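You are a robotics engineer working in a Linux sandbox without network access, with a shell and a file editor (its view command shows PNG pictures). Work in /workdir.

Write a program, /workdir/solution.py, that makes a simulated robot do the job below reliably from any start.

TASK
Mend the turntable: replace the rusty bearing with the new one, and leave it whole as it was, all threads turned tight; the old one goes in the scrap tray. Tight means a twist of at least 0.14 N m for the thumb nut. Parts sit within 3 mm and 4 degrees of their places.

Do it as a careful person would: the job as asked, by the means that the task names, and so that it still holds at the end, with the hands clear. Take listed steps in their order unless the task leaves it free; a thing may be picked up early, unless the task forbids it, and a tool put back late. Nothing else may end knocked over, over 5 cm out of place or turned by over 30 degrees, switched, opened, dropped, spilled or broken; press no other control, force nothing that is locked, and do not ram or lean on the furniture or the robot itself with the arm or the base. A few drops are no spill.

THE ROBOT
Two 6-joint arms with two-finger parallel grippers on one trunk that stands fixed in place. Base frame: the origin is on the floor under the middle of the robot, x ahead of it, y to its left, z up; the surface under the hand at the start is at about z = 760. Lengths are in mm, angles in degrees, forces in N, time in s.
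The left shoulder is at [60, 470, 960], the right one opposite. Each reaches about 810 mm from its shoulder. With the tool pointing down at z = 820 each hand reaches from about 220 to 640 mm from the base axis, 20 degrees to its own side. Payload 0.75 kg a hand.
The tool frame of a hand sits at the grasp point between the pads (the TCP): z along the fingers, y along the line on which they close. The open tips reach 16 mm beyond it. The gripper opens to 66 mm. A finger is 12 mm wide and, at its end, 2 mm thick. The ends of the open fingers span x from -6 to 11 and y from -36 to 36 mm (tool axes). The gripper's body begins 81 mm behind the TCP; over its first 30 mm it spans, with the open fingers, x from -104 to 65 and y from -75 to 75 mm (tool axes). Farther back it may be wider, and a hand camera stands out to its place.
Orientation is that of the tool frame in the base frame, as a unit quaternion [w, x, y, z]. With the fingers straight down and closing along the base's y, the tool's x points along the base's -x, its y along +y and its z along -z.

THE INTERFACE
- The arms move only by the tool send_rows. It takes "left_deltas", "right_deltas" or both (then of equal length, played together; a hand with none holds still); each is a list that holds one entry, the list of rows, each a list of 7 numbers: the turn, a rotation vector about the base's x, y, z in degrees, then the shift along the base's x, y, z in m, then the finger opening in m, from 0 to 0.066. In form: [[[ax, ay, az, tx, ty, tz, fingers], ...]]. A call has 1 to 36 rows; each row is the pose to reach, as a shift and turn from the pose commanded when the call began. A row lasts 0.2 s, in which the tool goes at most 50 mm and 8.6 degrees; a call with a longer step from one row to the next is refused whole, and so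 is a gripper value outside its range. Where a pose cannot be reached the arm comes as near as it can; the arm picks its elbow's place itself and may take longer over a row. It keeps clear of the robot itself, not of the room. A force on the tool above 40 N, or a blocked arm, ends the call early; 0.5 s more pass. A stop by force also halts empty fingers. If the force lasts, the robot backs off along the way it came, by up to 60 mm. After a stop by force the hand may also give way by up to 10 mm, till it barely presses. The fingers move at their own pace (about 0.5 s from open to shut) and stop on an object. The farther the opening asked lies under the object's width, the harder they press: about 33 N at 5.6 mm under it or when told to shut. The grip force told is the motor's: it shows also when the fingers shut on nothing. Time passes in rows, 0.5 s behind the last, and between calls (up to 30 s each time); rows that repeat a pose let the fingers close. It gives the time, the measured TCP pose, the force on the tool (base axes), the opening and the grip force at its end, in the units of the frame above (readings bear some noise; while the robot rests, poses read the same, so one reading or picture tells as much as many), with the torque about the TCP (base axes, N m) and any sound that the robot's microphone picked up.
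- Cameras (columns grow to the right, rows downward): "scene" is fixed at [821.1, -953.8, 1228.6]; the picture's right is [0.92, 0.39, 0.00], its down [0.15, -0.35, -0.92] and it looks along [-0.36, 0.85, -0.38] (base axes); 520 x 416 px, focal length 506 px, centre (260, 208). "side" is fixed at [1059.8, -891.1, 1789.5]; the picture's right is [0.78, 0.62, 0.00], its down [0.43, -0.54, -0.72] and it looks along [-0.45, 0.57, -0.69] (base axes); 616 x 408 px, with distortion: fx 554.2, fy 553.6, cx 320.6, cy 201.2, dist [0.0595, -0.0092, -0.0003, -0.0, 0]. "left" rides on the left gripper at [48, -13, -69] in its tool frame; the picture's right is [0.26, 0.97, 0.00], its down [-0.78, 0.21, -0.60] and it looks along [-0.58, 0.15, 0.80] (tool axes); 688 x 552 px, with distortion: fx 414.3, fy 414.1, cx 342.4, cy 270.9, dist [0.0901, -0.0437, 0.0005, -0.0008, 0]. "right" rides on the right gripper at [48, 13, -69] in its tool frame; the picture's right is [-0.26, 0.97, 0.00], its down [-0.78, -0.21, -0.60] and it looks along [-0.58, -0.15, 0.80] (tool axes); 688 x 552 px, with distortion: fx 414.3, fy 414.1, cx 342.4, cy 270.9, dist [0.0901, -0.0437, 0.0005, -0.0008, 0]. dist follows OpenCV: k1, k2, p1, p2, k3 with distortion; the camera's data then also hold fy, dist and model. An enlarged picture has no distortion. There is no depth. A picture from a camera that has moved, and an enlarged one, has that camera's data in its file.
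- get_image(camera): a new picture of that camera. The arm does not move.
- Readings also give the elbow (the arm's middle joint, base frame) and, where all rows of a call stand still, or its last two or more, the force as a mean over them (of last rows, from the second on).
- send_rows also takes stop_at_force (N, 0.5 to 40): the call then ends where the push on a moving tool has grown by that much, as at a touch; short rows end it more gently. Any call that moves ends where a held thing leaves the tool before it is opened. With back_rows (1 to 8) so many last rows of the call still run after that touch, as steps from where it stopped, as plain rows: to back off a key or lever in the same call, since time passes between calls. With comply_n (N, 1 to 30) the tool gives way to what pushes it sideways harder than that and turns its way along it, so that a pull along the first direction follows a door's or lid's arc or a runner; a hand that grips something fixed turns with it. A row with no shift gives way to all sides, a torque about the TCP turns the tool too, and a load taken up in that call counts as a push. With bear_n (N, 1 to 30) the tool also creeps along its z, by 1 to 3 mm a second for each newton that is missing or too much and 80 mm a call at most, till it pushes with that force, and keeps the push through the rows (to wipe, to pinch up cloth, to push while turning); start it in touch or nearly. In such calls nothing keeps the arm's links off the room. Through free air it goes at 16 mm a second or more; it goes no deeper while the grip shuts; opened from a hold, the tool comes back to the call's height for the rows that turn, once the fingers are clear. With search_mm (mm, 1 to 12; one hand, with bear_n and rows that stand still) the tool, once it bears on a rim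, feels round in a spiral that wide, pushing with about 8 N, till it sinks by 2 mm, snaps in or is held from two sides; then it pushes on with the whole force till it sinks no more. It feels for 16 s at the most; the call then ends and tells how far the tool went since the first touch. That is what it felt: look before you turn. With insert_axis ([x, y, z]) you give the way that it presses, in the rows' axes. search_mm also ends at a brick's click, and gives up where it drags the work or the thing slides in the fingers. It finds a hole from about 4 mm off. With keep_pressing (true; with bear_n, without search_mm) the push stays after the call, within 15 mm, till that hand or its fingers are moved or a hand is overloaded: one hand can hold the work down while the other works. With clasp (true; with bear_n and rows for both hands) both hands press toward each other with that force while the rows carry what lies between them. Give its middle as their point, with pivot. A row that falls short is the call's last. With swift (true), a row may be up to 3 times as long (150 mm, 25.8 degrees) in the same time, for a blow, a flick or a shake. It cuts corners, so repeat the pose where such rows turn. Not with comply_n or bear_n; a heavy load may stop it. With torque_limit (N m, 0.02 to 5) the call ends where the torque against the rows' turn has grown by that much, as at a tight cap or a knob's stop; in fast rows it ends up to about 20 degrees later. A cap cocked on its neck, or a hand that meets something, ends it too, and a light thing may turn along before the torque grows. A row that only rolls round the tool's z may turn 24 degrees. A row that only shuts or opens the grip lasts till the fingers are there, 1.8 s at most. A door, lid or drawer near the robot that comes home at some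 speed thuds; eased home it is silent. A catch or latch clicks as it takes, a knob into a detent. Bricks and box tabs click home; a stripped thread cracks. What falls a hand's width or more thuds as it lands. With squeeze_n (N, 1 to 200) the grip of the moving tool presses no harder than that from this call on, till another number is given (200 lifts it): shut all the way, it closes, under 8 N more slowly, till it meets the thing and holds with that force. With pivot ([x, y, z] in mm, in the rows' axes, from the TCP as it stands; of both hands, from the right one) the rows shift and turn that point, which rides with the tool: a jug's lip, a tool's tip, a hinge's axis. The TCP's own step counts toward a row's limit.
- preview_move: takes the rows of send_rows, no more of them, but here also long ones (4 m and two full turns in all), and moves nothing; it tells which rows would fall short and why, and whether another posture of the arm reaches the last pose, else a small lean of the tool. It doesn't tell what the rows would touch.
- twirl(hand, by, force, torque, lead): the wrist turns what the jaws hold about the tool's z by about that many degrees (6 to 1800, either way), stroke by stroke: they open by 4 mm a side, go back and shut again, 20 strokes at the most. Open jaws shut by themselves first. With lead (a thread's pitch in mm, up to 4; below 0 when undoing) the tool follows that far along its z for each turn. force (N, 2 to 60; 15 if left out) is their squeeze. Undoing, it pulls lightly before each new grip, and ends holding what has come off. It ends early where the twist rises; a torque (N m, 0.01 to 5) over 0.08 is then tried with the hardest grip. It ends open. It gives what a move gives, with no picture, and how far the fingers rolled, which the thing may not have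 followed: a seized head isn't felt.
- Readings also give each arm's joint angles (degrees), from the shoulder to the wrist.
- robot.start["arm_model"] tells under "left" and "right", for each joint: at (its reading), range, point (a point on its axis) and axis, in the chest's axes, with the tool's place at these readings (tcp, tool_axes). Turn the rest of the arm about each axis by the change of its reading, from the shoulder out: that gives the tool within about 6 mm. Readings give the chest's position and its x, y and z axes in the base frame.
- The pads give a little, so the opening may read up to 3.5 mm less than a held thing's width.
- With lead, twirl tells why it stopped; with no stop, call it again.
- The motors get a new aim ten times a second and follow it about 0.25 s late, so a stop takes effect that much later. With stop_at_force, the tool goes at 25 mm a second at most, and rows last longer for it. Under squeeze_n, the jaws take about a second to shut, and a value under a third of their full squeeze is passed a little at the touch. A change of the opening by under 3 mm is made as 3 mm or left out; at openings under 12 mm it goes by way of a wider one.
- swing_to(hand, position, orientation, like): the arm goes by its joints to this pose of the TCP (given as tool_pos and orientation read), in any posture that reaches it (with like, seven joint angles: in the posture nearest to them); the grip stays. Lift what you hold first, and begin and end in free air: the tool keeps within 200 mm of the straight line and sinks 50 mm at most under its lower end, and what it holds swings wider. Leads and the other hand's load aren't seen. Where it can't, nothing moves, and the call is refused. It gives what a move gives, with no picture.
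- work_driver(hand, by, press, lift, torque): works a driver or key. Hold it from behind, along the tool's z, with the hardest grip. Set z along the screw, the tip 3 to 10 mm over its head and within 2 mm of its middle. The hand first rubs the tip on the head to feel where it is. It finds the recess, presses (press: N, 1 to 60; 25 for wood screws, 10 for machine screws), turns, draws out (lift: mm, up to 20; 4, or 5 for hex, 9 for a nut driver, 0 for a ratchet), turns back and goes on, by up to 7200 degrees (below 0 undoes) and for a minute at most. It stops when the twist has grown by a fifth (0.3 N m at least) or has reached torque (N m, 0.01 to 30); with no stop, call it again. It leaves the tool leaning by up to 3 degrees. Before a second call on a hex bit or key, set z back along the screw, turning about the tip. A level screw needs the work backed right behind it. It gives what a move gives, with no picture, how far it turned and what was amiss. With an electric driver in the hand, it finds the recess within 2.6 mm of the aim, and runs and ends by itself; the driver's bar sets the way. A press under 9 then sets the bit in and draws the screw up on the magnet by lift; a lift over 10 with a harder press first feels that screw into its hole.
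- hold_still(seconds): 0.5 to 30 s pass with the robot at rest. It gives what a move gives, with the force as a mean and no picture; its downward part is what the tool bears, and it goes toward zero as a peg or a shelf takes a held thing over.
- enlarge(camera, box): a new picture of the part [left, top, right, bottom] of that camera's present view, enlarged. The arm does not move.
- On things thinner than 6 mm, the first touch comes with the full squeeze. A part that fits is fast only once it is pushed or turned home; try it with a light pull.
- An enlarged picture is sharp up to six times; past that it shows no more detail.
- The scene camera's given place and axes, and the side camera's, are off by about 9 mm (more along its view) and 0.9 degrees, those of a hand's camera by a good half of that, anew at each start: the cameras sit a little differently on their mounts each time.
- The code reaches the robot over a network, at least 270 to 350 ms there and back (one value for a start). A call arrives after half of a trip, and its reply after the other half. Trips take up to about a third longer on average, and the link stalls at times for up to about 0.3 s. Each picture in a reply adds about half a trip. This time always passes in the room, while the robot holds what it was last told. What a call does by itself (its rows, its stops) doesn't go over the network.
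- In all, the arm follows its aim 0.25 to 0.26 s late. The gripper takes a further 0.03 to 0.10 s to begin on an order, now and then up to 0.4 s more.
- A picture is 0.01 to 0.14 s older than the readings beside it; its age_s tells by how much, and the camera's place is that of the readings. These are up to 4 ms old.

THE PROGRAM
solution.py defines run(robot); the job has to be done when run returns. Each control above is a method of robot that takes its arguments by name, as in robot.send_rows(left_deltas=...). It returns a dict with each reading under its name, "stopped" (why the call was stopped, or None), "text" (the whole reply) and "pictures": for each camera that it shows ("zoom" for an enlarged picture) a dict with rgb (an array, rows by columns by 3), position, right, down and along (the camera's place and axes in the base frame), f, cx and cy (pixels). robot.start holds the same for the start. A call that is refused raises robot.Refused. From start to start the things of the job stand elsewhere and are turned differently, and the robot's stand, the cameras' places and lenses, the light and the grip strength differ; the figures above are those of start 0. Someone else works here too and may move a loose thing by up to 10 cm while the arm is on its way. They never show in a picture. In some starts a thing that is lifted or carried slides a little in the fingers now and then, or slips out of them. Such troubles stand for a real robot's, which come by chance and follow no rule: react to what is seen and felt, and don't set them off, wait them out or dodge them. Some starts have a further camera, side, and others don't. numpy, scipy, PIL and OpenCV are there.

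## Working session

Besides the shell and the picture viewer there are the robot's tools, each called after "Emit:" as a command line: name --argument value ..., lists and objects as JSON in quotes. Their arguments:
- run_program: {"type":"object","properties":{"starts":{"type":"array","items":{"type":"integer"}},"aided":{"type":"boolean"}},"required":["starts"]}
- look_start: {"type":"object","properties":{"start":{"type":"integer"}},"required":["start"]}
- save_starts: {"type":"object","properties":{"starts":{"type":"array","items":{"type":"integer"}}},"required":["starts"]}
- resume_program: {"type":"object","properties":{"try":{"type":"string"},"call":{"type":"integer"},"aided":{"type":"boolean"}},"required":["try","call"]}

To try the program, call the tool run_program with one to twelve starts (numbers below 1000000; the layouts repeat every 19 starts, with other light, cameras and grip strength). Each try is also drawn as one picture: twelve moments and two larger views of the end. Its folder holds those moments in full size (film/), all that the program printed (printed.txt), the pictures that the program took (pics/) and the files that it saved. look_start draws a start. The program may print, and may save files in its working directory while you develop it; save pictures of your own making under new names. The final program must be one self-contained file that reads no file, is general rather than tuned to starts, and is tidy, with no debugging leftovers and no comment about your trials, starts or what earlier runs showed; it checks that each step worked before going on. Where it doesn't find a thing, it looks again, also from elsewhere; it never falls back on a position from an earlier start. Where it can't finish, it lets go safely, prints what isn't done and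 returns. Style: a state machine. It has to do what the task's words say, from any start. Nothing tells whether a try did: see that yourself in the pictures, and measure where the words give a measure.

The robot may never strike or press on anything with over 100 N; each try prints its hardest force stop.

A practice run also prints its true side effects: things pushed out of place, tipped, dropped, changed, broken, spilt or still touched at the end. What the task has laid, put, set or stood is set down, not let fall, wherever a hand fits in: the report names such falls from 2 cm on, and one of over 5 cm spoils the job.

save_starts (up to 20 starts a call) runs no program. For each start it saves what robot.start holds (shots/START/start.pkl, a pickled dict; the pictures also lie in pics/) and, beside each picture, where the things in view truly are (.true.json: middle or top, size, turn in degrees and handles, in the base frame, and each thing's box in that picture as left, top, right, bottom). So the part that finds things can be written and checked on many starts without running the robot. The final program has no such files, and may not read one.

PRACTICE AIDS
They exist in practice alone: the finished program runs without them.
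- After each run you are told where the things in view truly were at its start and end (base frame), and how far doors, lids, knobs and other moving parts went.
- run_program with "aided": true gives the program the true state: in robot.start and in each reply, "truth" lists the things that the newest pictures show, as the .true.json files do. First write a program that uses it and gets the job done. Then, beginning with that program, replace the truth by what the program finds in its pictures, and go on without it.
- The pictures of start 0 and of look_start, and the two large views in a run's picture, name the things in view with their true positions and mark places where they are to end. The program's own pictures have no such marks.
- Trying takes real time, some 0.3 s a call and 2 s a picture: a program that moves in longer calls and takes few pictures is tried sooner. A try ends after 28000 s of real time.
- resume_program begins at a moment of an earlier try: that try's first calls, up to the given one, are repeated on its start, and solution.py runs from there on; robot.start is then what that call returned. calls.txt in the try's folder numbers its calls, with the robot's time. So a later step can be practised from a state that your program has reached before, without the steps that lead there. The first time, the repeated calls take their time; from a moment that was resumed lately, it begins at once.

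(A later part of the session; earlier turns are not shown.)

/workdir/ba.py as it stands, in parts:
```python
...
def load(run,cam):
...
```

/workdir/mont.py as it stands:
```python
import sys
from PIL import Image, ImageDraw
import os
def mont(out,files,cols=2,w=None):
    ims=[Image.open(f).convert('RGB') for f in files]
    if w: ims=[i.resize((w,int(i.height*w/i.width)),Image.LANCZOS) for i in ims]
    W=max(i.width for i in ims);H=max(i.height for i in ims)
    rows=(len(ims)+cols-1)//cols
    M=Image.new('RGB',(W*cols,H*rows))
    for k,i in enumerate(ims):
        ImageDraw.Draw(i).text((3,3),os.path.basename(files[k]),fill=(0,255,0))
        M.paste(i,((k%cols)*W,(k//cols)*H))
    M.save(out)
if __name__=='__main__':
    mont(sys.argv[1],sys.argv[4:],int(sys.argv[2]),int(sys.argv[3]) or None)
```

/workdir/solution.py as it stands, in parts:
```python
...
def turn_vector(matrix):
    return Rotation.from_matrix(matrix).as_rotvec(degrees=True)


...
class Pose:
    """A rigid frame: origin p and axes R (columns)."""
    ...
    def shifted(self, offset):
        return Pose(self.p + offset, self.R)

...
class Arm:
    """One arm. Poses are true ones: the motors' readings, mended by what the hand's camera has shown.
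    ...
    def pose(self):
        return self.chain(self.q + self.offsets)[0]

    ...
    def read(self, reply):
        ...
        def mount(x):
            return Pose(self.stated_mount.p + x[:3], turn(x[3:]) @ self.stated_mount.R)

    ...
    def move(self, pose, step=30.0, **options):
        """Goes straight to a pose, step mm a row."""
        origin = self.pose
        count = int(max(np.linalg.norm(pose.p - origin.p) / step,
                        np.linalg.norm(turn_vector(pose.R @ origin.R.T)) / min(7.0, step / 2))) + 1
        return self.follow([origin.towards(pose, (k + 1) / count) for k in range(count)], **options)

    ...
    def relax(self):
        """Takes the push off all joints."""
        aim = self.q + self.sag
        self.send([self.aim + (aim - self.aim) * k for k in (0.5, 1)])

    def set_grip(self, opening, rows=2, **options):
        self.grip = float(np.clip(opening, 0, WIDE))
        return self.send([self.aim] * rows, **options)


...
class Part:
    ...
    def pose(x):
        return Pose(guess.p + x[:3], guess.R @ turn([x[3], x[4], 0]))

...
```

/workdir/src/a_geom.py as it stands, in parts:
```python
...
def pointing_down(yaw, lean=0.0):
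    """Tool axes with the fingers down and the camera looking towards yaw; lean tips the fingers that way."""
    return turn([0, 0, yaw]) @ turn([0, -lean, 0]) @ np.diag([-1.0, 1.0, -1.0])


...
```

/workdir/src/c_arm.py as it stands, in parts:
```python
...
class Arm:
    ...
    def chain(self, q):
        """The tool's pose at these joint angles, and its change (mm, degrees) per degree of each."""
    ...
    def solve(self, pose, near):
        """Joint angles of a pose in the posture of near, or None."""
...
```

```bash
cd /workdir; cat runs/009_start8/printed.txt | grep -v '^right_\|^chest'; ls runs/009_start8/pics | grep png | tr '\n' ' '
```

```text
mount True [ 50.91  -8.64 -69.85] [-0.23  0.51  0.21]
    [441.02  80.71 878.  ] [0. 0. 1.] [-0.    0.01 -0.04 -2.26 -0.24  1.16]
    [440.99  80.73 877.93] [-0.  0.  1.] [-0.22  0.85 -1.65 -2.27  0.78  0.82]
    [441.09  80.57 878.17] [ 0. -0.  1.] [-0.25  0.1  -0.09 -2.6  -0.19 -1.54]
    [441.07  80.66 877.98] [-0.  0.  1.] [-0.17  0.14 -0.19 -2.62 -0.14 -1.54]
[441.25  81.25 878.17] [441.    80.79 877.95]
True
down t 31.1 p [461.05 127.38 901.23] err [-0.02  0.26  1.25 -0.16 -0.21 -0.21] w 61.0 gf 0.1 F [-4.0, 3.0, 2.7] 
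True
down t 34.8 p [460.77 127.13 891.96] err [-0.29  0.01 -0.02 -0.03 -0.03 -0.14] w 61.0 gf 0.1 F [-6.3, 5.3, 1.6] 
True
down t 40.5 p [460.55 127.13 885.93] err [-0.52  0.   -1.05  0.04  0.02  0.02] w 61.0 gf 0.1 F [-10.9, 9.4, 0.4] 
shut t 44.4 p [460.57 127.14 886.34] err [-0.5   0.01 -0.64  0.13 -0.02 -0.03] w 56.4 gf 32.5 F [7.0, -5.2, -1.2] 
up t 48.7 p [459.75 127.75 923.59] err [-1.31  0.63 -5.39  0.59  0.39  0.03] w 56.2 gf 31.8 F [5.9, -6.3, -6.7] 
   T wooden bat [433.0, 74.0, 905.0] 1 -109.0
over t 57.1 p [497.45 335.63 835.94] err [-0.61 -0.49 -0.06 -0.04  0.22 -0.38] w 56.2 gf 32.1 F [-2.1, 0.8, 0.4] 
set t 60.2 p [498.77 335.48 825.16] err [ 0.7  -0.65  3.16 -0.32 -0.14 -0.36] w 56.2 gf 32.0 F [3.7, -1.0, 9.3] 
open t 63.1 p [498.39 335.37 825.21] err  w 64.3 gf 0.2 F [3.8, -2.0, -3.4] 
   T wooden bat [474.0, 281.0, 806.0] 0 -110.0
False
nut t 99.5 p [440.36  79.54 897.41] err [-0.71 -1.13 -2.59  0.06  0.08 -0.15] w 40.4 gf 0.0 F [4.4, -4.2, 4.2] 
True
nut t 101.4 p [441.68  80.77 884.45] err [ 0.61  0.11 -0.05 -0.04 -0.01  0.05] w 40.4 gf 0.1 F [5.6, -5.2, 4.5] 
relaxed t 103.2 p [441.78  80.93 885.7 ] err [0.71 0.26 1.2  0.05 0.07 0.06] w 40.4 gf 0.1 F [-9.9, 10.7, -2.3] 
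t: 150.6
left_tool_pos: [432.9, 75.8, 886.9]
left_orientation: [0.026, 0.869, -0.494, -0.006]
left_contact_force: [-0.1, -1.7, 0.5]
left_moment: [0.15, -0.07, -0.14]
left_grip_width: 27.1
left_gripper_force: 17.9
left_joint angles: [45.5, 42.5, 0.0, 58.0, 3.1, 79.2, 165.6]
left_elbow: [233.0, 294.0, 1141.0]
fingers rolled: -154.0
strokes: 6
stopped: the arm has no room for the strokes
twirl t 150.6 p [440.78  81.87 886.1 ] err [ -0.29   1.21   1.6   -0.08   0.76 163.96] w 27.1 gf 17.9 F [-0.1, -1.7, 0.5] 
   T thumb nut [434.0, 73.0, 872.0] 0 31.0
   T turntable plate [433.0, 73.0, 843.0] 0 -108.0
   T turntable foot [434.0, 73.0, 824.0] 0 -108.0
000_left.png 000_right.png 000_scene.png 000_side.png 004_left.png 006_left.png 010_left.png 012_left.png 015_left.png 017_left.png 020_left.png 029_left.png 032_left.png 035_left.png 036_scene.png 038_left.png 041_left.png 046_left.png 048_left.png 049_scene.png 051_left.png 054_left.png 056_left.png 071_left.png 075_left.png 076_scene.png 
```

```bash
cd /workdir; P=runs/009_start8/pics; python3 mont.py tmp/m.png 3 600 $P/029_left.png $P/035_left.png $P/041_left.png $P/048_left.png $P/051_left.png $P/054_left.png $P/056_left.png $P/071_left.png $P/075_left.png
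```

```text
(no output)
```

View /workdir/tmp/m.png

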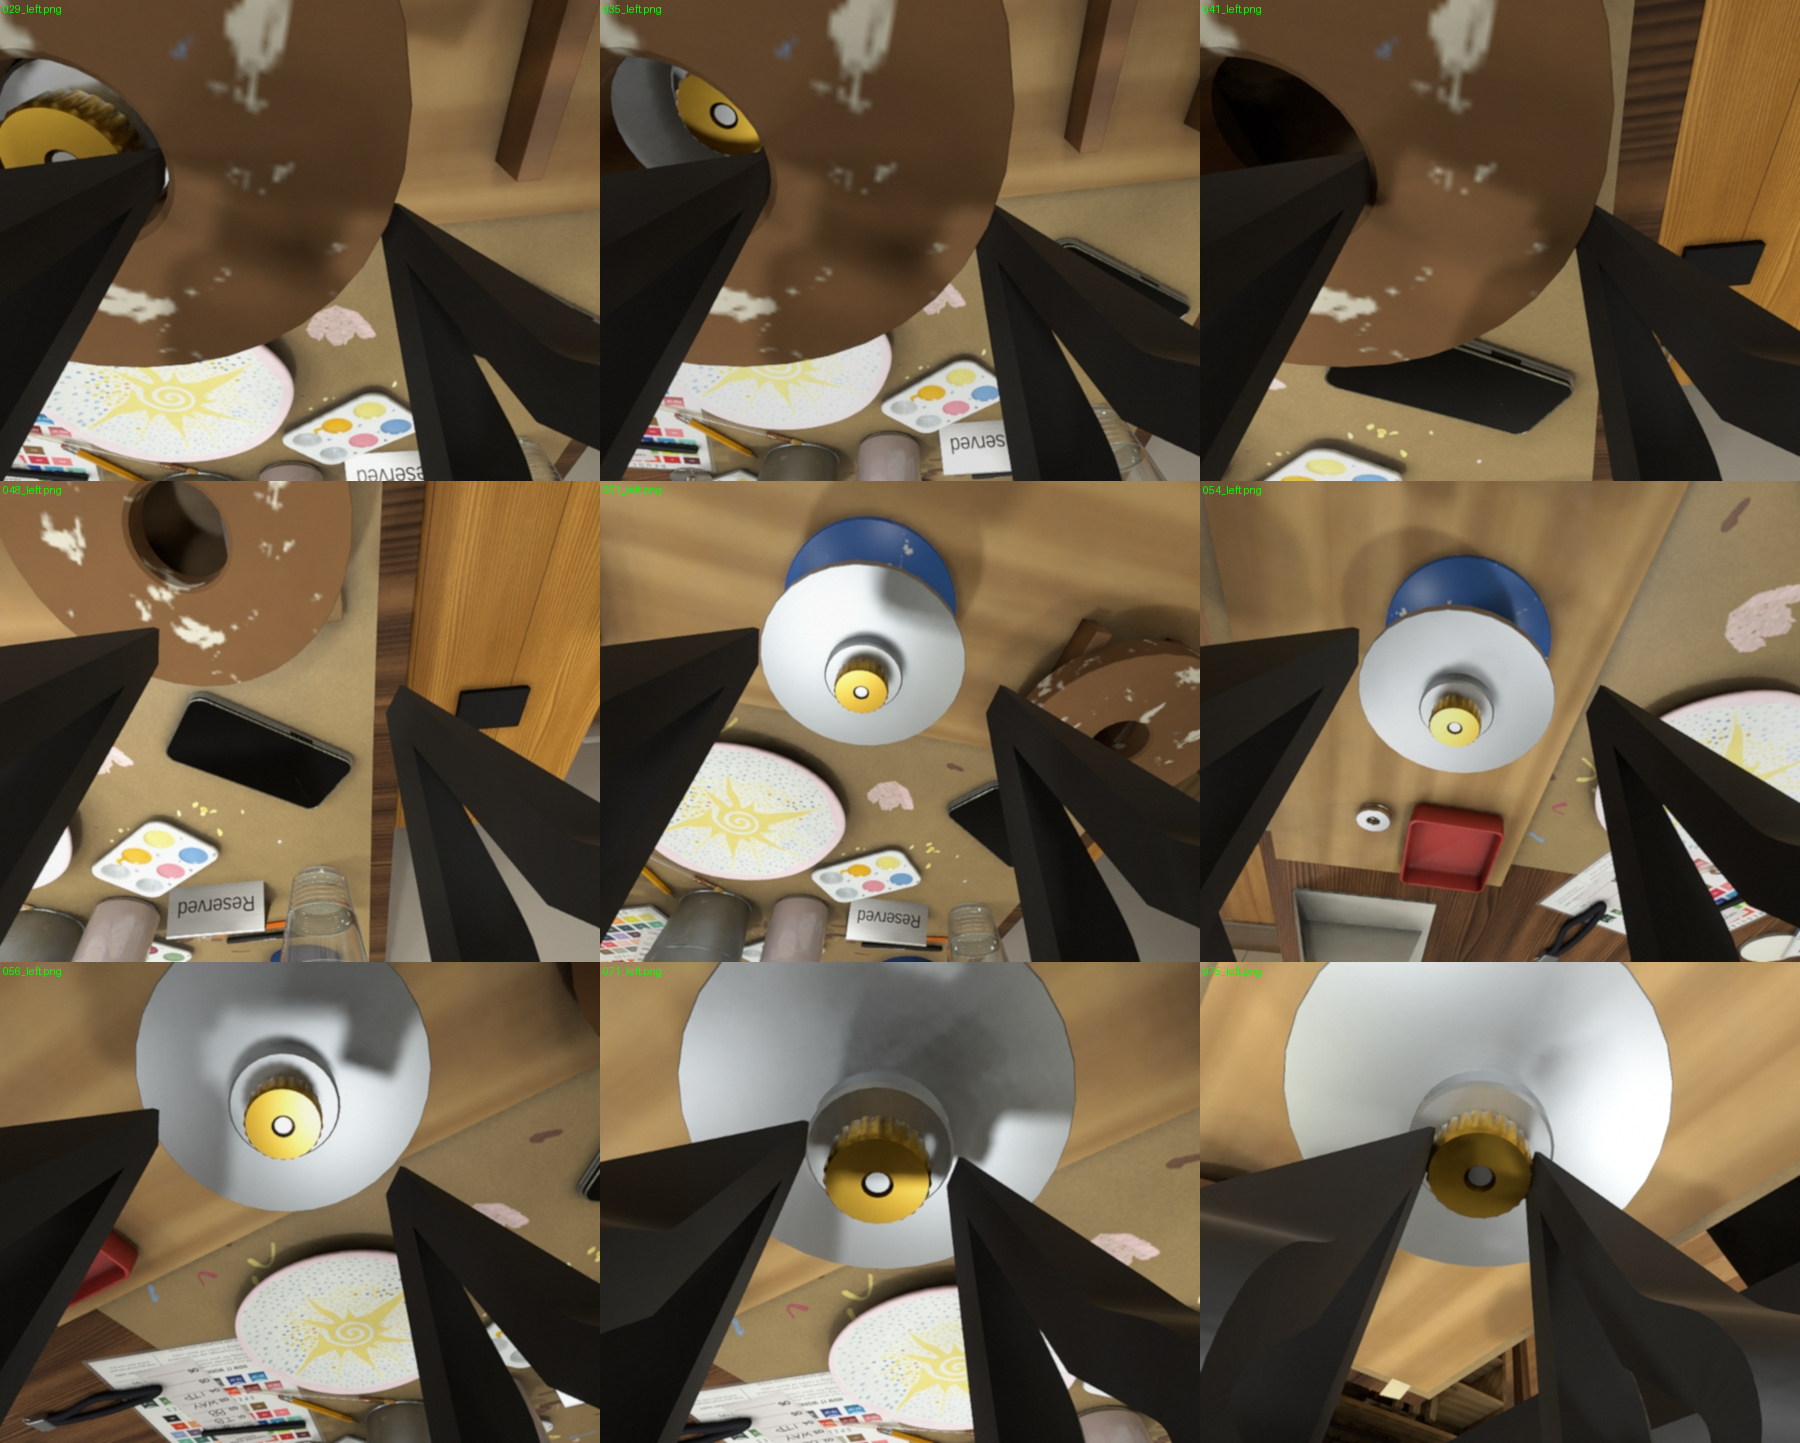

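View /workdir/runs/009_start8/film.png

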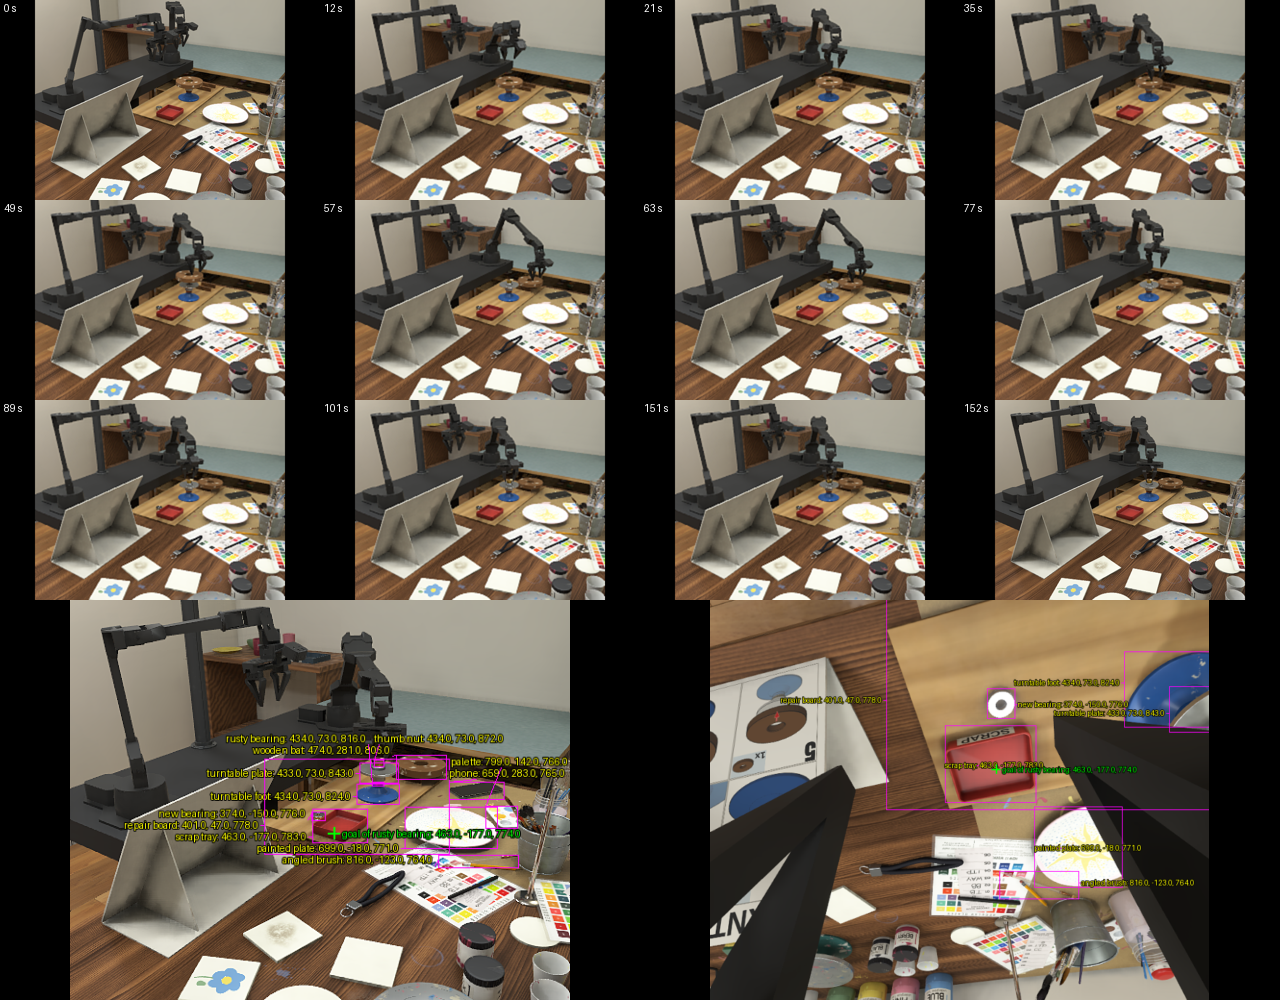

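```bash
cd /workdir; tail -8 runs/009_start8/calls.txt; python3 - <<'EOF'
import pickle
s=pickle.load(open('shots/8/start.pkl','rb'));print(s.keys());print(s['text'][:1500])
EOF
```

```text
54 97.4 s send_rows
55 99.5 s send_rows
56 101.4 s send_rows
57 101.8 s get_image
58 103.2 s send_rows
59 150.6 s twirl
60 151.0 s get_image
61 151.6 s get_image
dict_keys(['stopped', 'text', 't', 'left_tool_pos', 'left_orientation', 'left_contact_force', 'left_moment', 'left_grip_width', 'left_gripper_force', 'left_joint angles', 'left_elbow', 'right_tool_pos', 'right_orientation', 'right_contact_force', 'right_moment', 'right_grip_width', 'right_gripper_force', 'right_joint angles', 'right_elbow', 'chest position', 'chest axes', 'pictures', 'arm_model'])
t: 0.0
left_tool_pos: [312.0, 167.7, 1051.9]
left_orientation: [-0.004, 0.001, 1.0, 0.005]
left_contact_force: [1.2, -0.1, -0.3]
left_moment: [-0.04, -0.04, -0.01]
left_grip_width: 66.0
left_gripper_force: 0.1
left_joint angles: [50.2, 7.1, 0.0, 82.6, 0.0, 91.1, 50.1]
left_elbow: [121.6, 396.0, 1250.0]
right_tool_pos: [337.3, -107.8, 1047.3]
right_orientation: [-0.004, 0.0, 1.0, -0.005]
right_contact_force: [0.0, -0.1, -0.1]
right_moment: [0.01, -0.02, 0.03]
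right_grip_width: 66.0
right_gripper_force: 0.1
right_joint angles: [52.6, 20.3, 0.0, 64.7, 0.0, 95.7, 52.5]
right_elbow: [157.1, -343.0, 1221.1]
chest position: [-0.1, -0.0, 960.0]
chest axes: [[1.0, -0.0002, 0.0], [0.0002, 1.0, 0.0], [0.0, 0.0, 1.0]]
```

```bash
cd /workdir
cat > devrun.py <<'EOF'


# ---- development harness
import pickle, traceback, time, base64, zlib
np.set_printoptions(suppress=True, precision=2, linewidth=200)
LOG = []; SNAPS = {}; STATE = {}; SNAPSHOT = None
def truth(r, name):
    for t in r.get('truth') or []:
        if t['name'] == name: return t
def tpos(r, name):
    t = truth(r, name); return np.array([*t['centre'][:2], t['foot_top_z'][1]])
def err(arm, pose):
    n = arm.pose; return np.r_[n.p - pose.p, turn_vector(n.R @ pose.R.T)]
def plain(o, memo):
    if isinstance(o, Counted): return ('$robot',)
    if isinstance(o, View): return None
    if isinstance(o, Part): return ('$global', [k for k, v in globals().items() if v is o][0])
    if isinstance(o, dict): return ('$dict', [(plain(k, memo), plain(v, memo)) for k, v in o.items() if k not in ('pictures',)])
    if isinstance(o, tuple) and hasattr(o, '_fields'): return ('$named', type(o).__name__, [plain(v, memo) for v in o])
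    if isinstance(o, (list, tuple, set)): return ('$seq', type(o).__name__, [plain(v, memo) for v in o])
    if type(o).__name__ in globals() and hasattr(o, '__dict__'):
        if id(o) in memo: return ('$ref', id(o))
        memo[id(o)] = o
        return ('$obj', type(o).__name__, id(o), plain(o.__dict__, memo))
    if isinstance(o, np.ndarray): return o.copy()
    return None if callable(o) else o
def revive(o, robot, memo):
    if not isinstance(o, tuple): return o
    r = lambda v: revive(v, robot, memo)
    if o[0] == '$robot': return robot
    if o[0] == '$global': return globals()[o[1]]
    if o[0] == '$dict': return {r(k): r(v) for k, v in o[1]}
    if o[0] == '$named': return globals()[o[1]](*map(r, o[2]))
    if o[0] == '$seq': return dict(list=list, tuple=tuple, set=set)[o[1]](map(r, o[2]))
    if o[0] == '$ref': return memo[o[1]]
    x = memo[o[2]] = object.__new__(globals()[o[1]]); x.__dict__.update(r(o[3])); return x
class Counted:
    def __init__(self, robot): self._r = robot; self.calls = 0; self.start = robot.start; self.Refused = robot.Refused; self.last = robot.start
    def __getattr__(self, name):
        f = getattr(self._r, name)
        def g(**k):
            self.calls += 1; r = f(**k); self.last = r
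            if name in ('get_image', 'enlarge'): LOG.append(dict(kind='shot', call=self.calls, k=k, truth=r.get('truth')))
            return r
        return g
def snapshot(robot, tag=''):
    SNAPS[robot.calls] = plain(STATE, {}); print('[call %d] %s' % (robot.calls, tag))
def instrument(robot):
    look, send = Arm.look, Arm.send
    def look2(self, *a, **k):
        v = look(self, *a, **k)
        LOG.append(dict(kind='pic', call=robot.calls, side=self.side, cam=(v.pose.p, v.pose.R), mount=(self.mount.p, self.mount.R), w=self.opening, q=self.q.copy(), offsets=self.offsets.copy(), n=len(LOG)))
        return v
    def send2(self, aims, **o):
        q0 = self.q.copy(); a0 = self.aim.copy(); s = send(self, aims, **o)
        LOG.append(dict(kind='rows', call=robot.calls, side=self.side, q0=q0, a0=a0, aims=np.array(aims), q=self.q.copy(), sag=self.sag.copy(), fr=self.friction.copy(), o=o, pose=(self.pose.p, self.pose.R), r={k: v for k, v in self.reply.items() if k != 'pictures'}))
        if s: print('STOP', s)
        for l in self.reply['text'].splitlines():
            if not l.startswith(('left', 'right', 'chest', 't:', 'stopped')): print('   >>', robot.calls, l)
        return s
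    Arm.look, Arm.send = look2, send2
    LOG.append(dict(kind='start', r={k: v for k, v in robot.start.items() if k != 'pictures'}))
def run(robot):
    robot = Counted(robot); instrument(robot)
    if SNAPSHOT:
        robot.calls, s = pickle.loads(zlib.decompress(base64.b64decode(SNAPSHOT))); STATE.update(revive(s, robot, {}))
    try: main(robot)
    except Exception: print(traceback.format_exc())
    pickle.dump(LOG, open('log.pkl', 'wb')); pickle.dump(SNAPS, open('snaps.pkl', 'wb'))
EOF
cat > mk.sh <<'EOF'
#!/bin/bash
# mk.sh EXP [RUNDIR CALL]
cd /workdir; cat src/[a-z]_*.py devrun.py $1 > solution.py
if [ -n "$2" ]; then python3 - $2 $3 >> solution.py <<'PY'
import sys,pickle,zlib,base64
s=pickle.load(open(sys.argv[1]+'/snaps.pkl','rb'));n=int(sys.argv[2])
print('\nSNAPSHOT=%r'%base64.b64encode(zlib.compress(pickle.dumps((n,s[n])))).decode())
PY
fi
python3 -c "import ast;ast.parse(open('solution.py').read())"
EOF
chmod +x mk.sh
python3 - <<'EOF'
exec(open('/workdir/dev.py').read());exec(open('/workdir/devrun.py').read())
class Rb: pass
rb=Rb();rb.start=pickle.load(open('shots/8/start.pkl','rb'));rb.Refused=Exception;rb=Counted(rb)
LG=pickle.load(open('runs/009_start8/log.pkl','rb'))
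S={}
for side in ('left','right'):
    A=Arm(rb,side);e=[e for e in LG if e['kind']=='rows' and e['side']==side][-1]
    A.q=e['q'];A.aim=e['aims'][-1];A.sag=e['sag'];A.friction=e['fr'];S[side[0].upper()]=A
A=S['L'];p=[e for e in LG if e['kind']=='pic'][-2];A.mount=Pose(*p['mount']);A.offsets=p['offsets'];A.doubt=np.eye(6)*0.04;A.grip=40;A.opening=40.4
S['place']=np.array([441.07,80.66,878]);S['c']=np.array([434,73,878.]);S['b']=np.array([401,47,778.])
pickle.dump({58:plain(S,{})},open('runs/009_start8/snaps.pkl','wb'))
EOF
cat > eh.py <<'EOF'
def rep(tag,T=None,L=None):
    L=L or STATE['L'];k=L.side+'_'
    print(tag,'t',L.reply.get('t'),'p',L.pose.p,'err',err(L,T) if T else '','w',L.opening,'gf',L.grip_force,'F',L.reply[k+'contact_force'],'M',L.reply[k+'moment'],'J6 %.1f lead %.2f'%(L.q[5],L.aim[5]-L.q[5]))
def tr(robot,*names):
    r=robot.get_image(camera='scene')
    for n in names:
        t=truth(r,n)
        if t: print('   T',n,t['centre'],'tilt',t.get('tilt'),'yaw',t.get('yaw'))
def roll(L,to,step=20,**o):
    n=int(abs(to-L.aim[5])/step)+1;a=L.aim.copy();d=np.zeros(6);d[5]=to-a[5]
    return L.send([a+d*(k+1)/n for k in range(n)],**o)
EOF
cat eh.py > e8.py; cat >> e8.py <<'EOF'
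def main(robot):
    L=STATE['L'];place=STATE['place']
    L.set_grip(36)
    for k in range(8):
        roll(L,-150);rep('back');L.set_grip(0,3);rep('shut');z0=L.pose.p[2]
        if k==0:
            for a in (-149,-148,-147,-146,-144,-142,-138): roll(L,a);rep('  break')
        roll(L,150);rep('rolled');z1=L.pose.p[2]
        L.move(L.pose.shifted([0,0,5]),learn=False);rep('pull');tr(robot,'thumb nut','turntable plate','turntable foot');L.look()
        if L.pose.p[2]-z1>2: break
        L.relax();L.set_grip(36)
    snapshot(robot,'nut free')
EOF
./mk.sh e8.py runs/009_start8 58
```

```text
(no output)
```

Emit:
resume_program --try "009_start8" --call 58 --aided true

```text
start 8: the program ran to its end; ended at 124 s after 14 calls; force stops 0; side effects: none; picture: runs/010_start8/film.png
truly, at the start (base frame, mm): turntable foot middle [434.0, 73.0, 824.0], turned -108.0 degrees; new bearing middle [374.0, -150.0, 776.0], turned -100.0 degrees; turntable plate middle [434.0, 73.0, 843.0], turned -108.0 degrees; wooden bat middle [434.0, 73.0, 867.0], turned -108.0 degrees; thumb nut middle [434.0, 73.0, 872.0], turned -108.0 degrees; rusty bearing middle [434.0, 73.0, 816.0], turned -108.0 degrees; whirler scrap top [462.0, -177.0, 774.0], turned -90.0 degrees; scrap tray middle [462.0, -177.0, 783.0], turned -90.0 degrees; repair board middle [401.0, 47.0, 778.0], turned -90.0 degrees
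truly, at the end (base frame, mm): turntable foot middle [434.0, 73.0, 824.0], turned -108.0 degrees; new bearing middle [374.0, -150.0, 776.0], turned -100.0 degrees; turntable plate middle [433.0, 73.0, 843.0], turned -108.0 degrees; wooden bat middle [474.0, 281.0, 806.0], turned -110.0 degrees; thumb nut middle [434.0, 73.0, 872.0], turned -108.0 degrees; rusty bearing middle [433.0, 73.0, 816.0], turned -108.0 degrees; whirler scrap top [462.0, -177.0, 774.0], turned -90.0 degrees; repair board middle [401.0, 47.0, 778.0], turned -90.0 degrees; scrap tray middle [462.0, -177.0, 783.0], turned -90.0 degrees; painted plate middle [699.0, -18.0, 771.0], turned -90.0 degrees; phone middle [659.0, 283.0, 765.0], turned -126.0 degrees; palette middle [799.0, 142.0, 766.0], turned -52.0 degrees
back t 107.2 p [442.25  80.99 894.12] err  w 36.3 gf 0.0 F [-2.8, 3.4, 3.0] M [0.15, 0.31, 0.02] J6 -149.3 lead -0.70
shut t 108.8 p [442.14  80.21 894.19] err  w 0.0 gf 23.0 F [-7.2, 7.6, 0.2] M [-0.06, 0.05, 0.06] J6 -149.6 lead -0.40
  break t 110.0 p [442.33  79.94 894.03] err  w 0.0 gf 23.2 F [4.5, -4.6, 3.5] M [0.29, 0.14, -0.06] J6 -149.0 lead -0.00
  break t 111.0 p [442.3   79.89 893.88] err  w 0.0 gf 23.4 F [1.2, -2.8, 4.5] M [0.32, 0.12, -0.08] J6 -148.2 lead 0.20
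  break t 112.3 p [441.34  80.62 894.36] err  w 0.0 gf 23.3 F [-14.6, 15.4, -2.0] M [-0.11, -0.17, -0.05] J6 -147.2 lead 0.20
  break t 113.4 p [441.46  80.24 894.08] err  w 0.0 gf 23.3 F [-6.4, 6.4, 0.5] M [0.18, 0.01, -0.05] J6 -146.0 lead 0.00
  break t 114.5 p [441.35  80.1  894.  ] err  w 0.0 gf 22.8 F [-5.1, 4.9, 1.8] M [0.2, 0.03, -0.03] J6 -144.2 lead 0.20
  break t 115.5 p [441.27  80.01 893.84] err  w 0.0 gf 22.5 F [-8.3, 7.7, 0.3] M [0.19, 0.01, -0.02] J6 -142.3 lead 0.30
  break t 116.6 p [441.17  79.86 893.85] err  w 0.0 gf 23.2 F [-4.2, 4.9, 2.6] M [0.25, 0.12, -0.04] J6 -138.3 lead 0.30
rolled t 120.5 p [442.05  80.83 894.12] err  w 0.0 gf 22.9 F [-17.1, 17.7, -2.3] M [-0.13, -0.31, -0.05] J6 150.0 lead 0.00
pull t 122.6 p [441.15  80.08 904.9 ] err  w 0.0 gf 23.1 F [-8.2, 7.1, -6.7] M [-0.22, -0.16, -0.04] J6 150.8 lead -0.80
   T thumb nut [434.0, 73.0, 872.0] tilt 0 yaw -108.0
   T turntable plate [433.0, 73.0, 843.0] tilt 0 yaw -108.0
   T turntable foot [434.0, 73.0, 824.0] tilt 0 yaw -108.0
[call 72] nut free
```

```bash
cd /workdir; ls runs; cat runs/010*/printed.txt
```

```text
002_start17
003_start8
004_start9
005_start13
005_start3
005_start9
006_start8
007_start8
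008_start8
009_start8
010_start8
back t 107.2 p [442.25  80.99 894.12] err  w 36.3 gf 0.0 F [-2.8, 3.4, 3.0] M [0.15, 0.31, 0.02] J6 -149.3 lead -0.70
shut t 108.8 p [442.14  80.21 894.19] err  w 0.0 gf 23.0 F [-7.2, 7.6, 0.2] M [-0.06, 0.05, 0.06] J6 -149.6 lead -0.40
  break t 110.0 p [442.33  79.94 894.03] err  w 0.0 gf 23.2 F [4.5, -4.6, 3.5] M [0.29, 0.14, -0.06] J6 -149.0 lead -0.00
  break t 111.0 p [442.3   79.89 893.88] err  w 0.0 gf 23.4 F [1.2, -2.8, 4.5] M [0.32, 0.12, -0.08] J6 -148.2 lead 0.20
  break t 112.3 p [441.34  80.62 894.36] err  w 0.0 gf 23.3 F [-14.6, 15.4, -2.0] M [-0.11, -0.17, -0.05] J6 -147.2 lead 0.20
  break t 113.4 p [441.46  80.24 894.08] err  w 0.0 gf 23.3 F [-6.4, 6.4, 0.5] M [0.18, 0.01, -0.05] J6 -146.0 lead 0.00
  break t 114.5 p [441.35  80.1  894.  ] err  w 0.0 gf 22.8 F [-5.1, 4.9, 1.8] M [0.2, 0.03, -0.03] J6 -144.2 lead 0.20
  break t 115.5 p [441.27  80.01 893.84] err  w 0.0 gf 22.5 F [-8.3, 7.7, 0.3] M [0.19, 0.01, -0.02] J6 -142.3 lead 0.30
  break t 116.6 p [441.17  79.86 893.85] err  w 0.0 gf 23.2 F [-4.2, 4.9, 2.6] M [0.25, 0.12, -0.04] J6 -138.3 lead 0.30
rolled t 120.5 p [442.05  80.83 894.12] err  w 0.0 gf 22.9 F [-17.1, 17.7, -2.3] M [-0.13, -0.31, -0.05] J6 150.0 lead 0.00
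pull t 122.6 p [441.15  80.08 904.9 ] err  w 0.0 gf 23.1 F [-8.2, 7.1, -6.7] M [-0.22, -0.16, -0.04] J6 150.8 lead -0.80
   T thumb nut [434.0, 73.0, 872.0] tilt 0 yaw -108.0
   T turntable plate [433.0, 73.0, 843.0] tilt 0 yaw -108.0
   T turntable foot [434.0, 73.0, 824.0] tilt 0 yaw -108.0
[call 72] nut free
```

```bash
cd /workdir; cat > an5.py <<'EOF'
from dev import *
class Rb: pass
rb=Rb();rb.start=pickle.load(open('shots/8/start.pkl','rb'))
for side in ('left','right'):
  A=Arm(rb,side);a0=A.q.copy();a1=a0.copy();a1[2]-=a0[1]+a0[2]+a0[4]-180
  P0,P1=A.chain(a0)[0],A.chain(a1)[0];print(a0,a1,P0.p,P1.p,turn_vector(P1.R@pointing_down(0).T))
  P1.R=pointing_down(0)
  for run in ('009','010','008'):
    L=pickle.load(open('runs/%s_start8/log.pkl'%run,'rb'))
    for e in [e for e in L if e['kind']=='rows' and e['side']==side][:44 if run!='008' else 10]:
        P=A.chain(e['aims'][-1])[0];c=A.solve(Pose(P.p+P1.p-P0.p,P.R@P0.R.T@P1.R),e['q'])
        print(run,'q',e['q'].round(0),'dq',(e['q']-e['q0']).round(1),'lead',c-e['q'],'sag',e['sag'][1:3],e['fr'][1].round(2))
EOF
python3 an5.py
```

```text
[50.19  7.12 82.6  -0.   91.09 50.1 ] [50.19  7.12 81.79 -0.   91.09 50.1 ] [ 311.92  167.76 1051.97] [ 313.7   165.63 1056.2 ] [ 0.   -0.05 -0.05]
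009 q [41. 27. 64.  3. 99. 12.] dq [ -9.   20.1 -18.4   2.7   7.9 -38.6] lead [ 0.22  0.8  -1.97 -0.21  0.65  0.3 ] sag [ 0.   -0.75] 1.2
009 q [41. 27. 64.  3. 99. 12.] dq [-0.  -0.   0.  -0.1 -0.1 -0. ] lead [ 0.23  0.78 -1.98 -0.11  0.76  0.3 ] sag [-0.28 -0.72] 1.09
009 q [41. 27. 64.  3. 99. 11.] dq [-0.  -0.   0.  -0.  -0.1 -0. ] lead [ 0.19  0.73 -1.96 -0.12  0.75  0.3 ] sag [-0.28 -0.72] 1.09Traceback (most recent call last):
  File "/workdir/an5.py", line 12, in <module>
    print(run,'q',e['q'].round(0),'dq',(e['q']-e['q0']).round(1),'lead',c-e['q'],'sag',e['sag'][1:3],e['fr'][1].round(2))
                                                                        ~^~~~~~~
TypeError: unsupported operand type(s) for -: 'NoneType' and 'float'
```

```bash
cd /workdir; sed -i "s/        print(run,'q'/        if c is not None: print(run,'q'/" an5.py; python3 an5.py
```

```text
[50.19  7.12 82.6  -0.   91.09 50.1 ] [50.19  7.12 81.79 -0.   91.09 50.1 ] [ 311.92  167.76 1051.97] [ 313.7   165.63 1056.2 ] [ 0.   -0.05 -0.05]
009 q [41. 27. 64.  3. 99. 12.] dq [ -9.   20.1 -18.4   2.7   7.9 -38.6] lead [ 0.22  0.8  -1.97 -0.21  0.65  0.3 ] sag [ 0.   -0.75] 1.2
009 q [41. 27. 64.  3. 99. 12.] dq [-0.  -0.   0.  -0.1 -0.1 -0. ] lead [ 0.23  0.78 -1.98 -0.11  0.76  0.3 ] sag [-0.28 -0.72] 1.09
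009 q [41. 27. 64.  3. 99. 11.] dq [-0.  -0.   0.  -0.  -0.1 -0. ] lead [ 0.19  0.73 -1.96 -0.12  0.75  0.3 ] sag [-0.28 -0.72] 1.09
009 q [51. 33. 60.  2. 87. 50.] dq [  7.3 -18.   38.7  -3.  -35.5  33.7] lead [ 0.05 -1.43 -1.49  0.04  0.6  -0.29] sag [-0.63 -0.42] 0.95
009 q [ 41.  30.  67.   3.  85. -50.] dq [ -10.1   -3.1    7.     1.4   -2.8 -100.3] lead [ 0.13 -1.93 -0.44 -0.29 -0.22  0.23] sag [-0.56 -0.62] 0.92
009 q [47. 42. 49.  3. 89.  3.] dq [  6.   12.2 -17.5  -0.6   4.3  53.7] lead [ 0.18  0.51 -1.76 -0.15  0.44 -0.1 ] sag [-1.13  0.34] 1.14
009 q [41. 37. 62.  2. 81. 22.] dq [-6.3 -5.2 12.4 -0.3 -8.1 18.7] lead [ 0.04 -1.34 -1.9  -0.1   0.91  0.  ] sag [-1.03  0.04] 1.18
009 q [41. 38. 63.  3. 79. 22.] dq [-0.2  1.2  1.5  0.2 -2.3 -0.4] lead [ 0.08  0.63 -1.43 -0.07  0.51  0.21] sag [-0.6  -0.61] 1.01
009 q [41. 39. 64.  3. 77. 22.] dq [-0.   0.6  0.7  0.  -1.3  0.2] lead [ 0.13  0.56 -1.31 -0.09  0.62  0.07] sag [-0.5  -0.71] 1.07
009 q [41. 39. 64.  3. 78. 22.] dq [ 0.1  0.   0.  -0.   0.2 -0.1] lead [ 0.27  0.6  -1.68 -0.08  0.68  0.17] sag [-0.47 -0.75] 1.09
009 q [41. 39. 65.  3. 77. 22.] dq [ 0.   0.3  0.7  0.  -0.8  0.1] lead [ 0.26  0.6  -1.56 -0.09  0.59  0.1 ] sag [-0.44 -0.8 ] 1.11
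009 q [41. 39. 65.  3. 77. 22.] dq [ 0.1  0.  -0.  -0.   0.2  0.1] lead [ 0.13  0.6  -1.95 -0.06  0.6   0.01] sag [-0.42 -0.9 ] 1.12
009 q [41. 39. 65.  3. 77. 22.] dq [-0.1  0.  -0.1 -0.  -0.2  0. ] lead [ 0.02  0.58 -1.94 -0.06  0.63 -0.01] sag [-0.41 -0.99] 1.13
009 q [41. 39. 64.  3. 77. 22.] dq [-0.   0.  -0.1 -0.1  0.1 -0. ] lead [ 0.16 -0.55 -1.56 -0.06  0.48  0.04] sag [-0.41 -1.05] 1.13
009 q [41. 39. 64.  3. 77. 22.] dq [ 0. -0.  0.  0.  0.  0.] lead [ 0.16 -0.54 -1.56 -0.06  0.47  0.04] sag [-0.41 -1.05] 1.13
009 q [41. 38. 60.  3. 84. 22.] dq [ 0.  -1.3 -4.9 -0.1  6.8  0.1] lead [-0.06 -1.9  -2.39  0.12  0.82 -0.07] sag [-0.41 -1.05] 1.13
009 q [17. 22. 83.  3. 75. -2.] dq [-23.9 -15.1  23.4   0.5  -8.9 -24. ] lead [ 0.29 -1.91 -0.83 -0.08  0.07  0.12] sag [-0.54 -1.15] 1.21
009 q [17. 30. 91.  3. 59. -2.] dq [  0.2   7.3   8.4  -0.2 -15.4  -0.2] lead [ 0.31  0.3  -0.9  -0.11  0.15  0.22] sag [-0.6 -0.7] 1.23
009 q [17. 31. 92.  3. 57. -2.] dq [-0.1  1.   0.5  0.2 -2.  -0.2] lead [ 0.21  0.6  -0.74 -0.35  0.    0.59] sag [-0.62 -0.67] 1.22
009 q [17. 31. 92.  3. 57. -2.] dq [-0.  -0.   0.1  0.2 -0.  -0.1] lead [ 0.28 -0.87 -1.13 -0.15  0.35  0.09] sag [-0.62 -0.67] 1.22
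009 q [17. 31. 92.  3. 57. -3.] dq [ 0.  -0.   0.   0.   0.  -0.5] lead [ 0.28 -0.86 -1.15 -0.15  0.34  0.59] sag [-0.62 -0.67] 1.22
009 q [17. 22. 85.  3. 73. -2.] dq [ 0.  -8.5 -7.6 -0.4 15.6  1.2] lead [ 0.39 -1.38 -1.16 -0.23  0.22  0.2 ] sag [-0.62 -0.67] 1.22
009 q [50. 32. 61.  2. 87. 52.] dq [ 33.   10.1 -23.3  -0.8  13.8  53.3] lead [ 0.16  0.76 -2.27  0.06  0.91 -0.2 ] sag [-0.36 -0.48] 1.12
009 q [ 40.  30.  66.   3.  85. -49.] dq [ -10.3   -2.1    4.3    1.4   -1.4 -100.7] lead [ 0.19 -1.72 -0.76 -0.3  -0.04  0.22] sag [-0.34 -0.92] 1.13
009 q [46. 42. 52.  3. 86.  2.] dq [  6.1  11.3 -12.9  -0.9   1.2  51.1] lead [ 0.19  1.07 -2.67 -0.14  0.77  0.03] sag [-0.82  0.05] 1.32
009 q [46. 42. 52.  3. 87.  2.] dq [ 0.  -0.  -0.  -0.1  0.  -0. ] lead [ 0.19  0.99 -2.5  -0.14  0.74  0.03] sag [-0.66 -0.61] 1.38
009 q [46. 43. 56.  3. 82.  2.] dq [-0.2  0.9  3.5  0.1 -4.8 -0. ] lead [ 0.11  0.89 -2.11 -0.06  0.86 -0.06] sag [-0.66 -0.61] 1.38
009 q [46. 43. 55.  3. 82.  2.] dq [ 0.2  0.4 -0.8 -0.   0.8  0. ] lead [ 0.17  0.54 -1.78 -0.05  0.45 -0.08] sag [-0.65 -0.79] 1.38
009 q [46. 42. 55.  3. 82.  2.] dq [-0.1 -0.5 -0.1  0.1 -0.2  0. ] lead [ 0.03 -1.7  -1.42 -0.14  0.45 -0.11] sag [-0.65 -0.72] 1.38
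009 q [46. 43. 55.  3. 82.  2.] dq [-0.   0.2  0.5  0.   0.  -0.2] lead [ 0.07  0.82 -1.75 -0.31  0.61  0.06] sag [-0.61 -0.64] 1.36
009 q [46. 42. 55.  3. 82.  2.] dq [ 0.1 -0.5 -0.  -0.1  0.1  0.1] lead [ 0.24 -1.37 -2.2  -0.22  0.58 -0.  ] sag [-0.63 -0.7 ] 1.34
009 q [46. 43. 55.  3. 82.  2.] dq [ 0.1  0.6 -0.2 -0.   0.   0. ] lead [ 0.16  0.74 -1.96 -0.23  0.55 -0.  ] sag [-0.51 -0.76] 1.27
009 q [46. 42. 55.  3. 82.  2.] dq [-0.3 -0.2 -0.1  0.  -0.2 -0. ] lead [ 0.2  -1.54 -1.94 -0.23  0.76 -0.  ] sag [-0.56 -0.75] 1.23
009 q [46. 43. 55.  3. 82.  2.] dq [ 0.3  0.3  0.1  0.   0.  -0. ] lead [ 0.16  0.55 -1.66 -0.24  0.79 -0.  ] sag [-0.54 -0.75] 1.22
009 q [46. 43. 57.  3. 80.  2.] dq [-0.2  0.4  1.7  0.  -2.3 -0. ] lead [ 0.1   0.58 -1.47 -0.24  0.47 -0.03] sag [-0.63 -0.75] 1.17
009 q [46. 43. 57.  3. 80.  2.] dq [-0.  -0.  -0.3 -0.1  0.4  0. ] lead [ 0.19 -0.51 -1.44 -0.11  0.13 -0.05] sag [-0.64 -0.72] 1.16
010 q [46. 43. 57.  3. 80.  2.] dq [-0.  -0.  -0.   0.2 -0.   0. ] lead [ 0.22 -0.49 -1.4  -0.3   0.16 -0.05] sag [-0.64 -0.72] 1.16
010 q [  46.   44.   54.    2.   83. -149.] dq [   0.3    0.5   -2.5   -1.1    2.8 -151.2] lead [ 0.24  0.15 -1.07 -0.15 -0.46 -0.41] sag [-0.64 -0.72] 1.16
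010 q [  46.   44.   54.    1.   83. -150.] dq [ 0.2  0.  -0.  -0.3 -0.1 -0.3] lead [ 0.07  0.15 -1.05  0.16 -0.34 -0.11] sag [-0.64 -0.72] 1.16
010 q [  46.   44.   54.    1.   83. -149.] dq [ 0.   0.   0.   0.  -0.1  0.6] lead [ 0.06  0.14 -1.07  0.17 -0.23  0.28] sag [-0.64 -0.72] 1.16
010 q [  46.   44.   54.    1.   83. -148.] dq [ 0.   0.  -0.   0.  -0.   0.8] lead [ 0.05  0.13 -1.08  0.18 -0.21  0.48] sag [-0.64 -0.72] 1.16
010 q [  46.   44.   54.    1.   83. -147.] dq [ 0.   0.  -0.2  0.   0.5  1. ] lead [ 0.03  0.1  -0.93  0.19 -0.72  0.47] sag [-0.64 -0.72] 1.16
010 q [  46.   44.   54.    2.   83. -146.] dq [-0.   0.  -0.   0.1 -0.1  1.2] lead [ 0.04  0.06 -0.91  0.11 -0.63  0.26] sag [-0.64 -0.72] 1.16
010 q [  46.   44.   54.    2.   83. -144.] dq [ 0.   0.  -0.   0.  -0.   1.8] lead [ 0.01  0.06 -0.92  0.13 -0.6   0.45] sag [-0.64 -0.72] 1.16
010 q [  46.   44.   54.    2.   83. -142.] dq [-0.   0.   0.   0.1 -0.   1.9] lead [ 0.02  0.05 -0.94  0.06 -0.58  0.54] sag [-0.64 -0.72] 1.16
010 q [  46.   44.   54.    2.   83. -138.] dq [ 0.  0. -0.  0. -0.  4.] lead [-0.01  0.06 -0.95  0.11 -0.55  0.51] sag [-0.64 -0.72] 1.16
010 q [ 46.  43.  56.   1.  81. 150.] dq [  0.2  -1.1   2.   -0.9  -2.  288.3] lead [ 0.02  0.52 -1.76  0.38  0.24  0.52] sag [-0.64 -0.72] 1.16
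010 q [ 46.  43.  54.   1.  84. 151.] dq [ 0.1  0.1 -2.2  0.   2.6  0.8] lead [-0.1  -1.28 -1.52  0.37 -0.05 -0.31] sag [-0.64 -0.72] 1.16
008 q [46. 42. 46.  1. 93.  1.] dq [ -3.9  35.2 -37.1   1.    1.9 -48.8] lead [ 0.06  1.64 -3.84 -0.16  1.38  0.  ] sag [ 0.   -0.75] 1.15
008 q [46. 46. 46.  2. 92.  0.] dq [-0.7  3.4  0.   0.6 -0.6 -0.9] lead [ 0.08  0.89 -1.91 -0.12  0.77 -0.07] sag [-0.   -1.28] 1.15
008 q [45. 45. 45.  1. 93.  1.] dq [-0.5 -0.7 -0.9 -0.4  0.8  0.5] lead [ 0.06 -1.34 -2.81 -0.28  1.03  0.34] sag [-0.   -1.28] 1.15
008 q [45. 42. 46.  1. 92.  2.] dq [ 0.2 -2.7  1.4 -0.7 -1.1  0.7] lead [ 0.28 -1.54 -1.85 -0.29  0.74  0.58] sag [-0.   -1.28] 1.15
008 q [46. 43. 45.  1. 93.  1.] dq [ 0.8  0.3 -1.4  0.2  1.2 -0.5] lead [ 0.01  0.86 -2.41  0.16  0.88 -0.06] sag [-0.   -1.28] 1.15
008 q [46. 42. 46.  2. 94. -0.] dq [-0.3 -0.8  1.9  0.8  0.7 -1.3] lead [-0.05 -1.35 -2.16 -0.01  1.24  0.14] sag [-0.   -1.28] 1.15
008 q [46. 42. 45.  1. 95.  1.] dq [ 0.1  0.5 -1.4 -0.2  1.2  0.9] lead [ 0.27  1.24 -2.75 -0.48  1.06  0.34] sag [-0.   -1.28] 1.15
008 q [46. 42. 43.  1. 95.  2.] dq [-0.3 -0.2 -2.  -0.7 -0.6  1. ] lead [-0.09 -1.57 -2.77 -0.31  0.8   0.35] sag [-0.   -1.28] 1.15
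008 q [45. 42. 45.  1. 95.  1.] dq [-0.6  0.1  1.7  0.5  0.3 -0.8] lead [ 0.07  1.12 -2.11 -0.13  1.39  0.23] sag [-0.   -1.28] 1.15
008 q [45. 46. 42.  1. 94.  2.] dq [ 0.1  3.3 -2.4 -0.4 -0.6  1. ] lead [ 0.3   0.78 -1.96 -0.42  0.55  0.24] sag [-0.   -1.28] 1.15
[52.58 20.28 64.7  -0.01 95.71 52.5 ] [52.58 20.28 64.   -0.01 95.71 52.5 ] [ 337.31 -107.68 1047.26] [ 338.58 -106.02 1050.89] [-0.01 -0.06  0.03]
009 q [55. -3. 88.  0. 94. 55.] dq [  2.  -23.4  23.5   0.   -1.7   2.2] lead [-0.01 -0.94  0.02  0.12 -0.36 -0.29] sag [ 0.   -0.75] 1.2
008 q [54. -3. 89.  0. 94. 54.] dq [  1.8 -23.5  23.9   0.   -2.    1.8] lead [ 0.24 -0.79  0.    0.24  0.19  0.36] sag [ 0.   -0.75] 1.15
```

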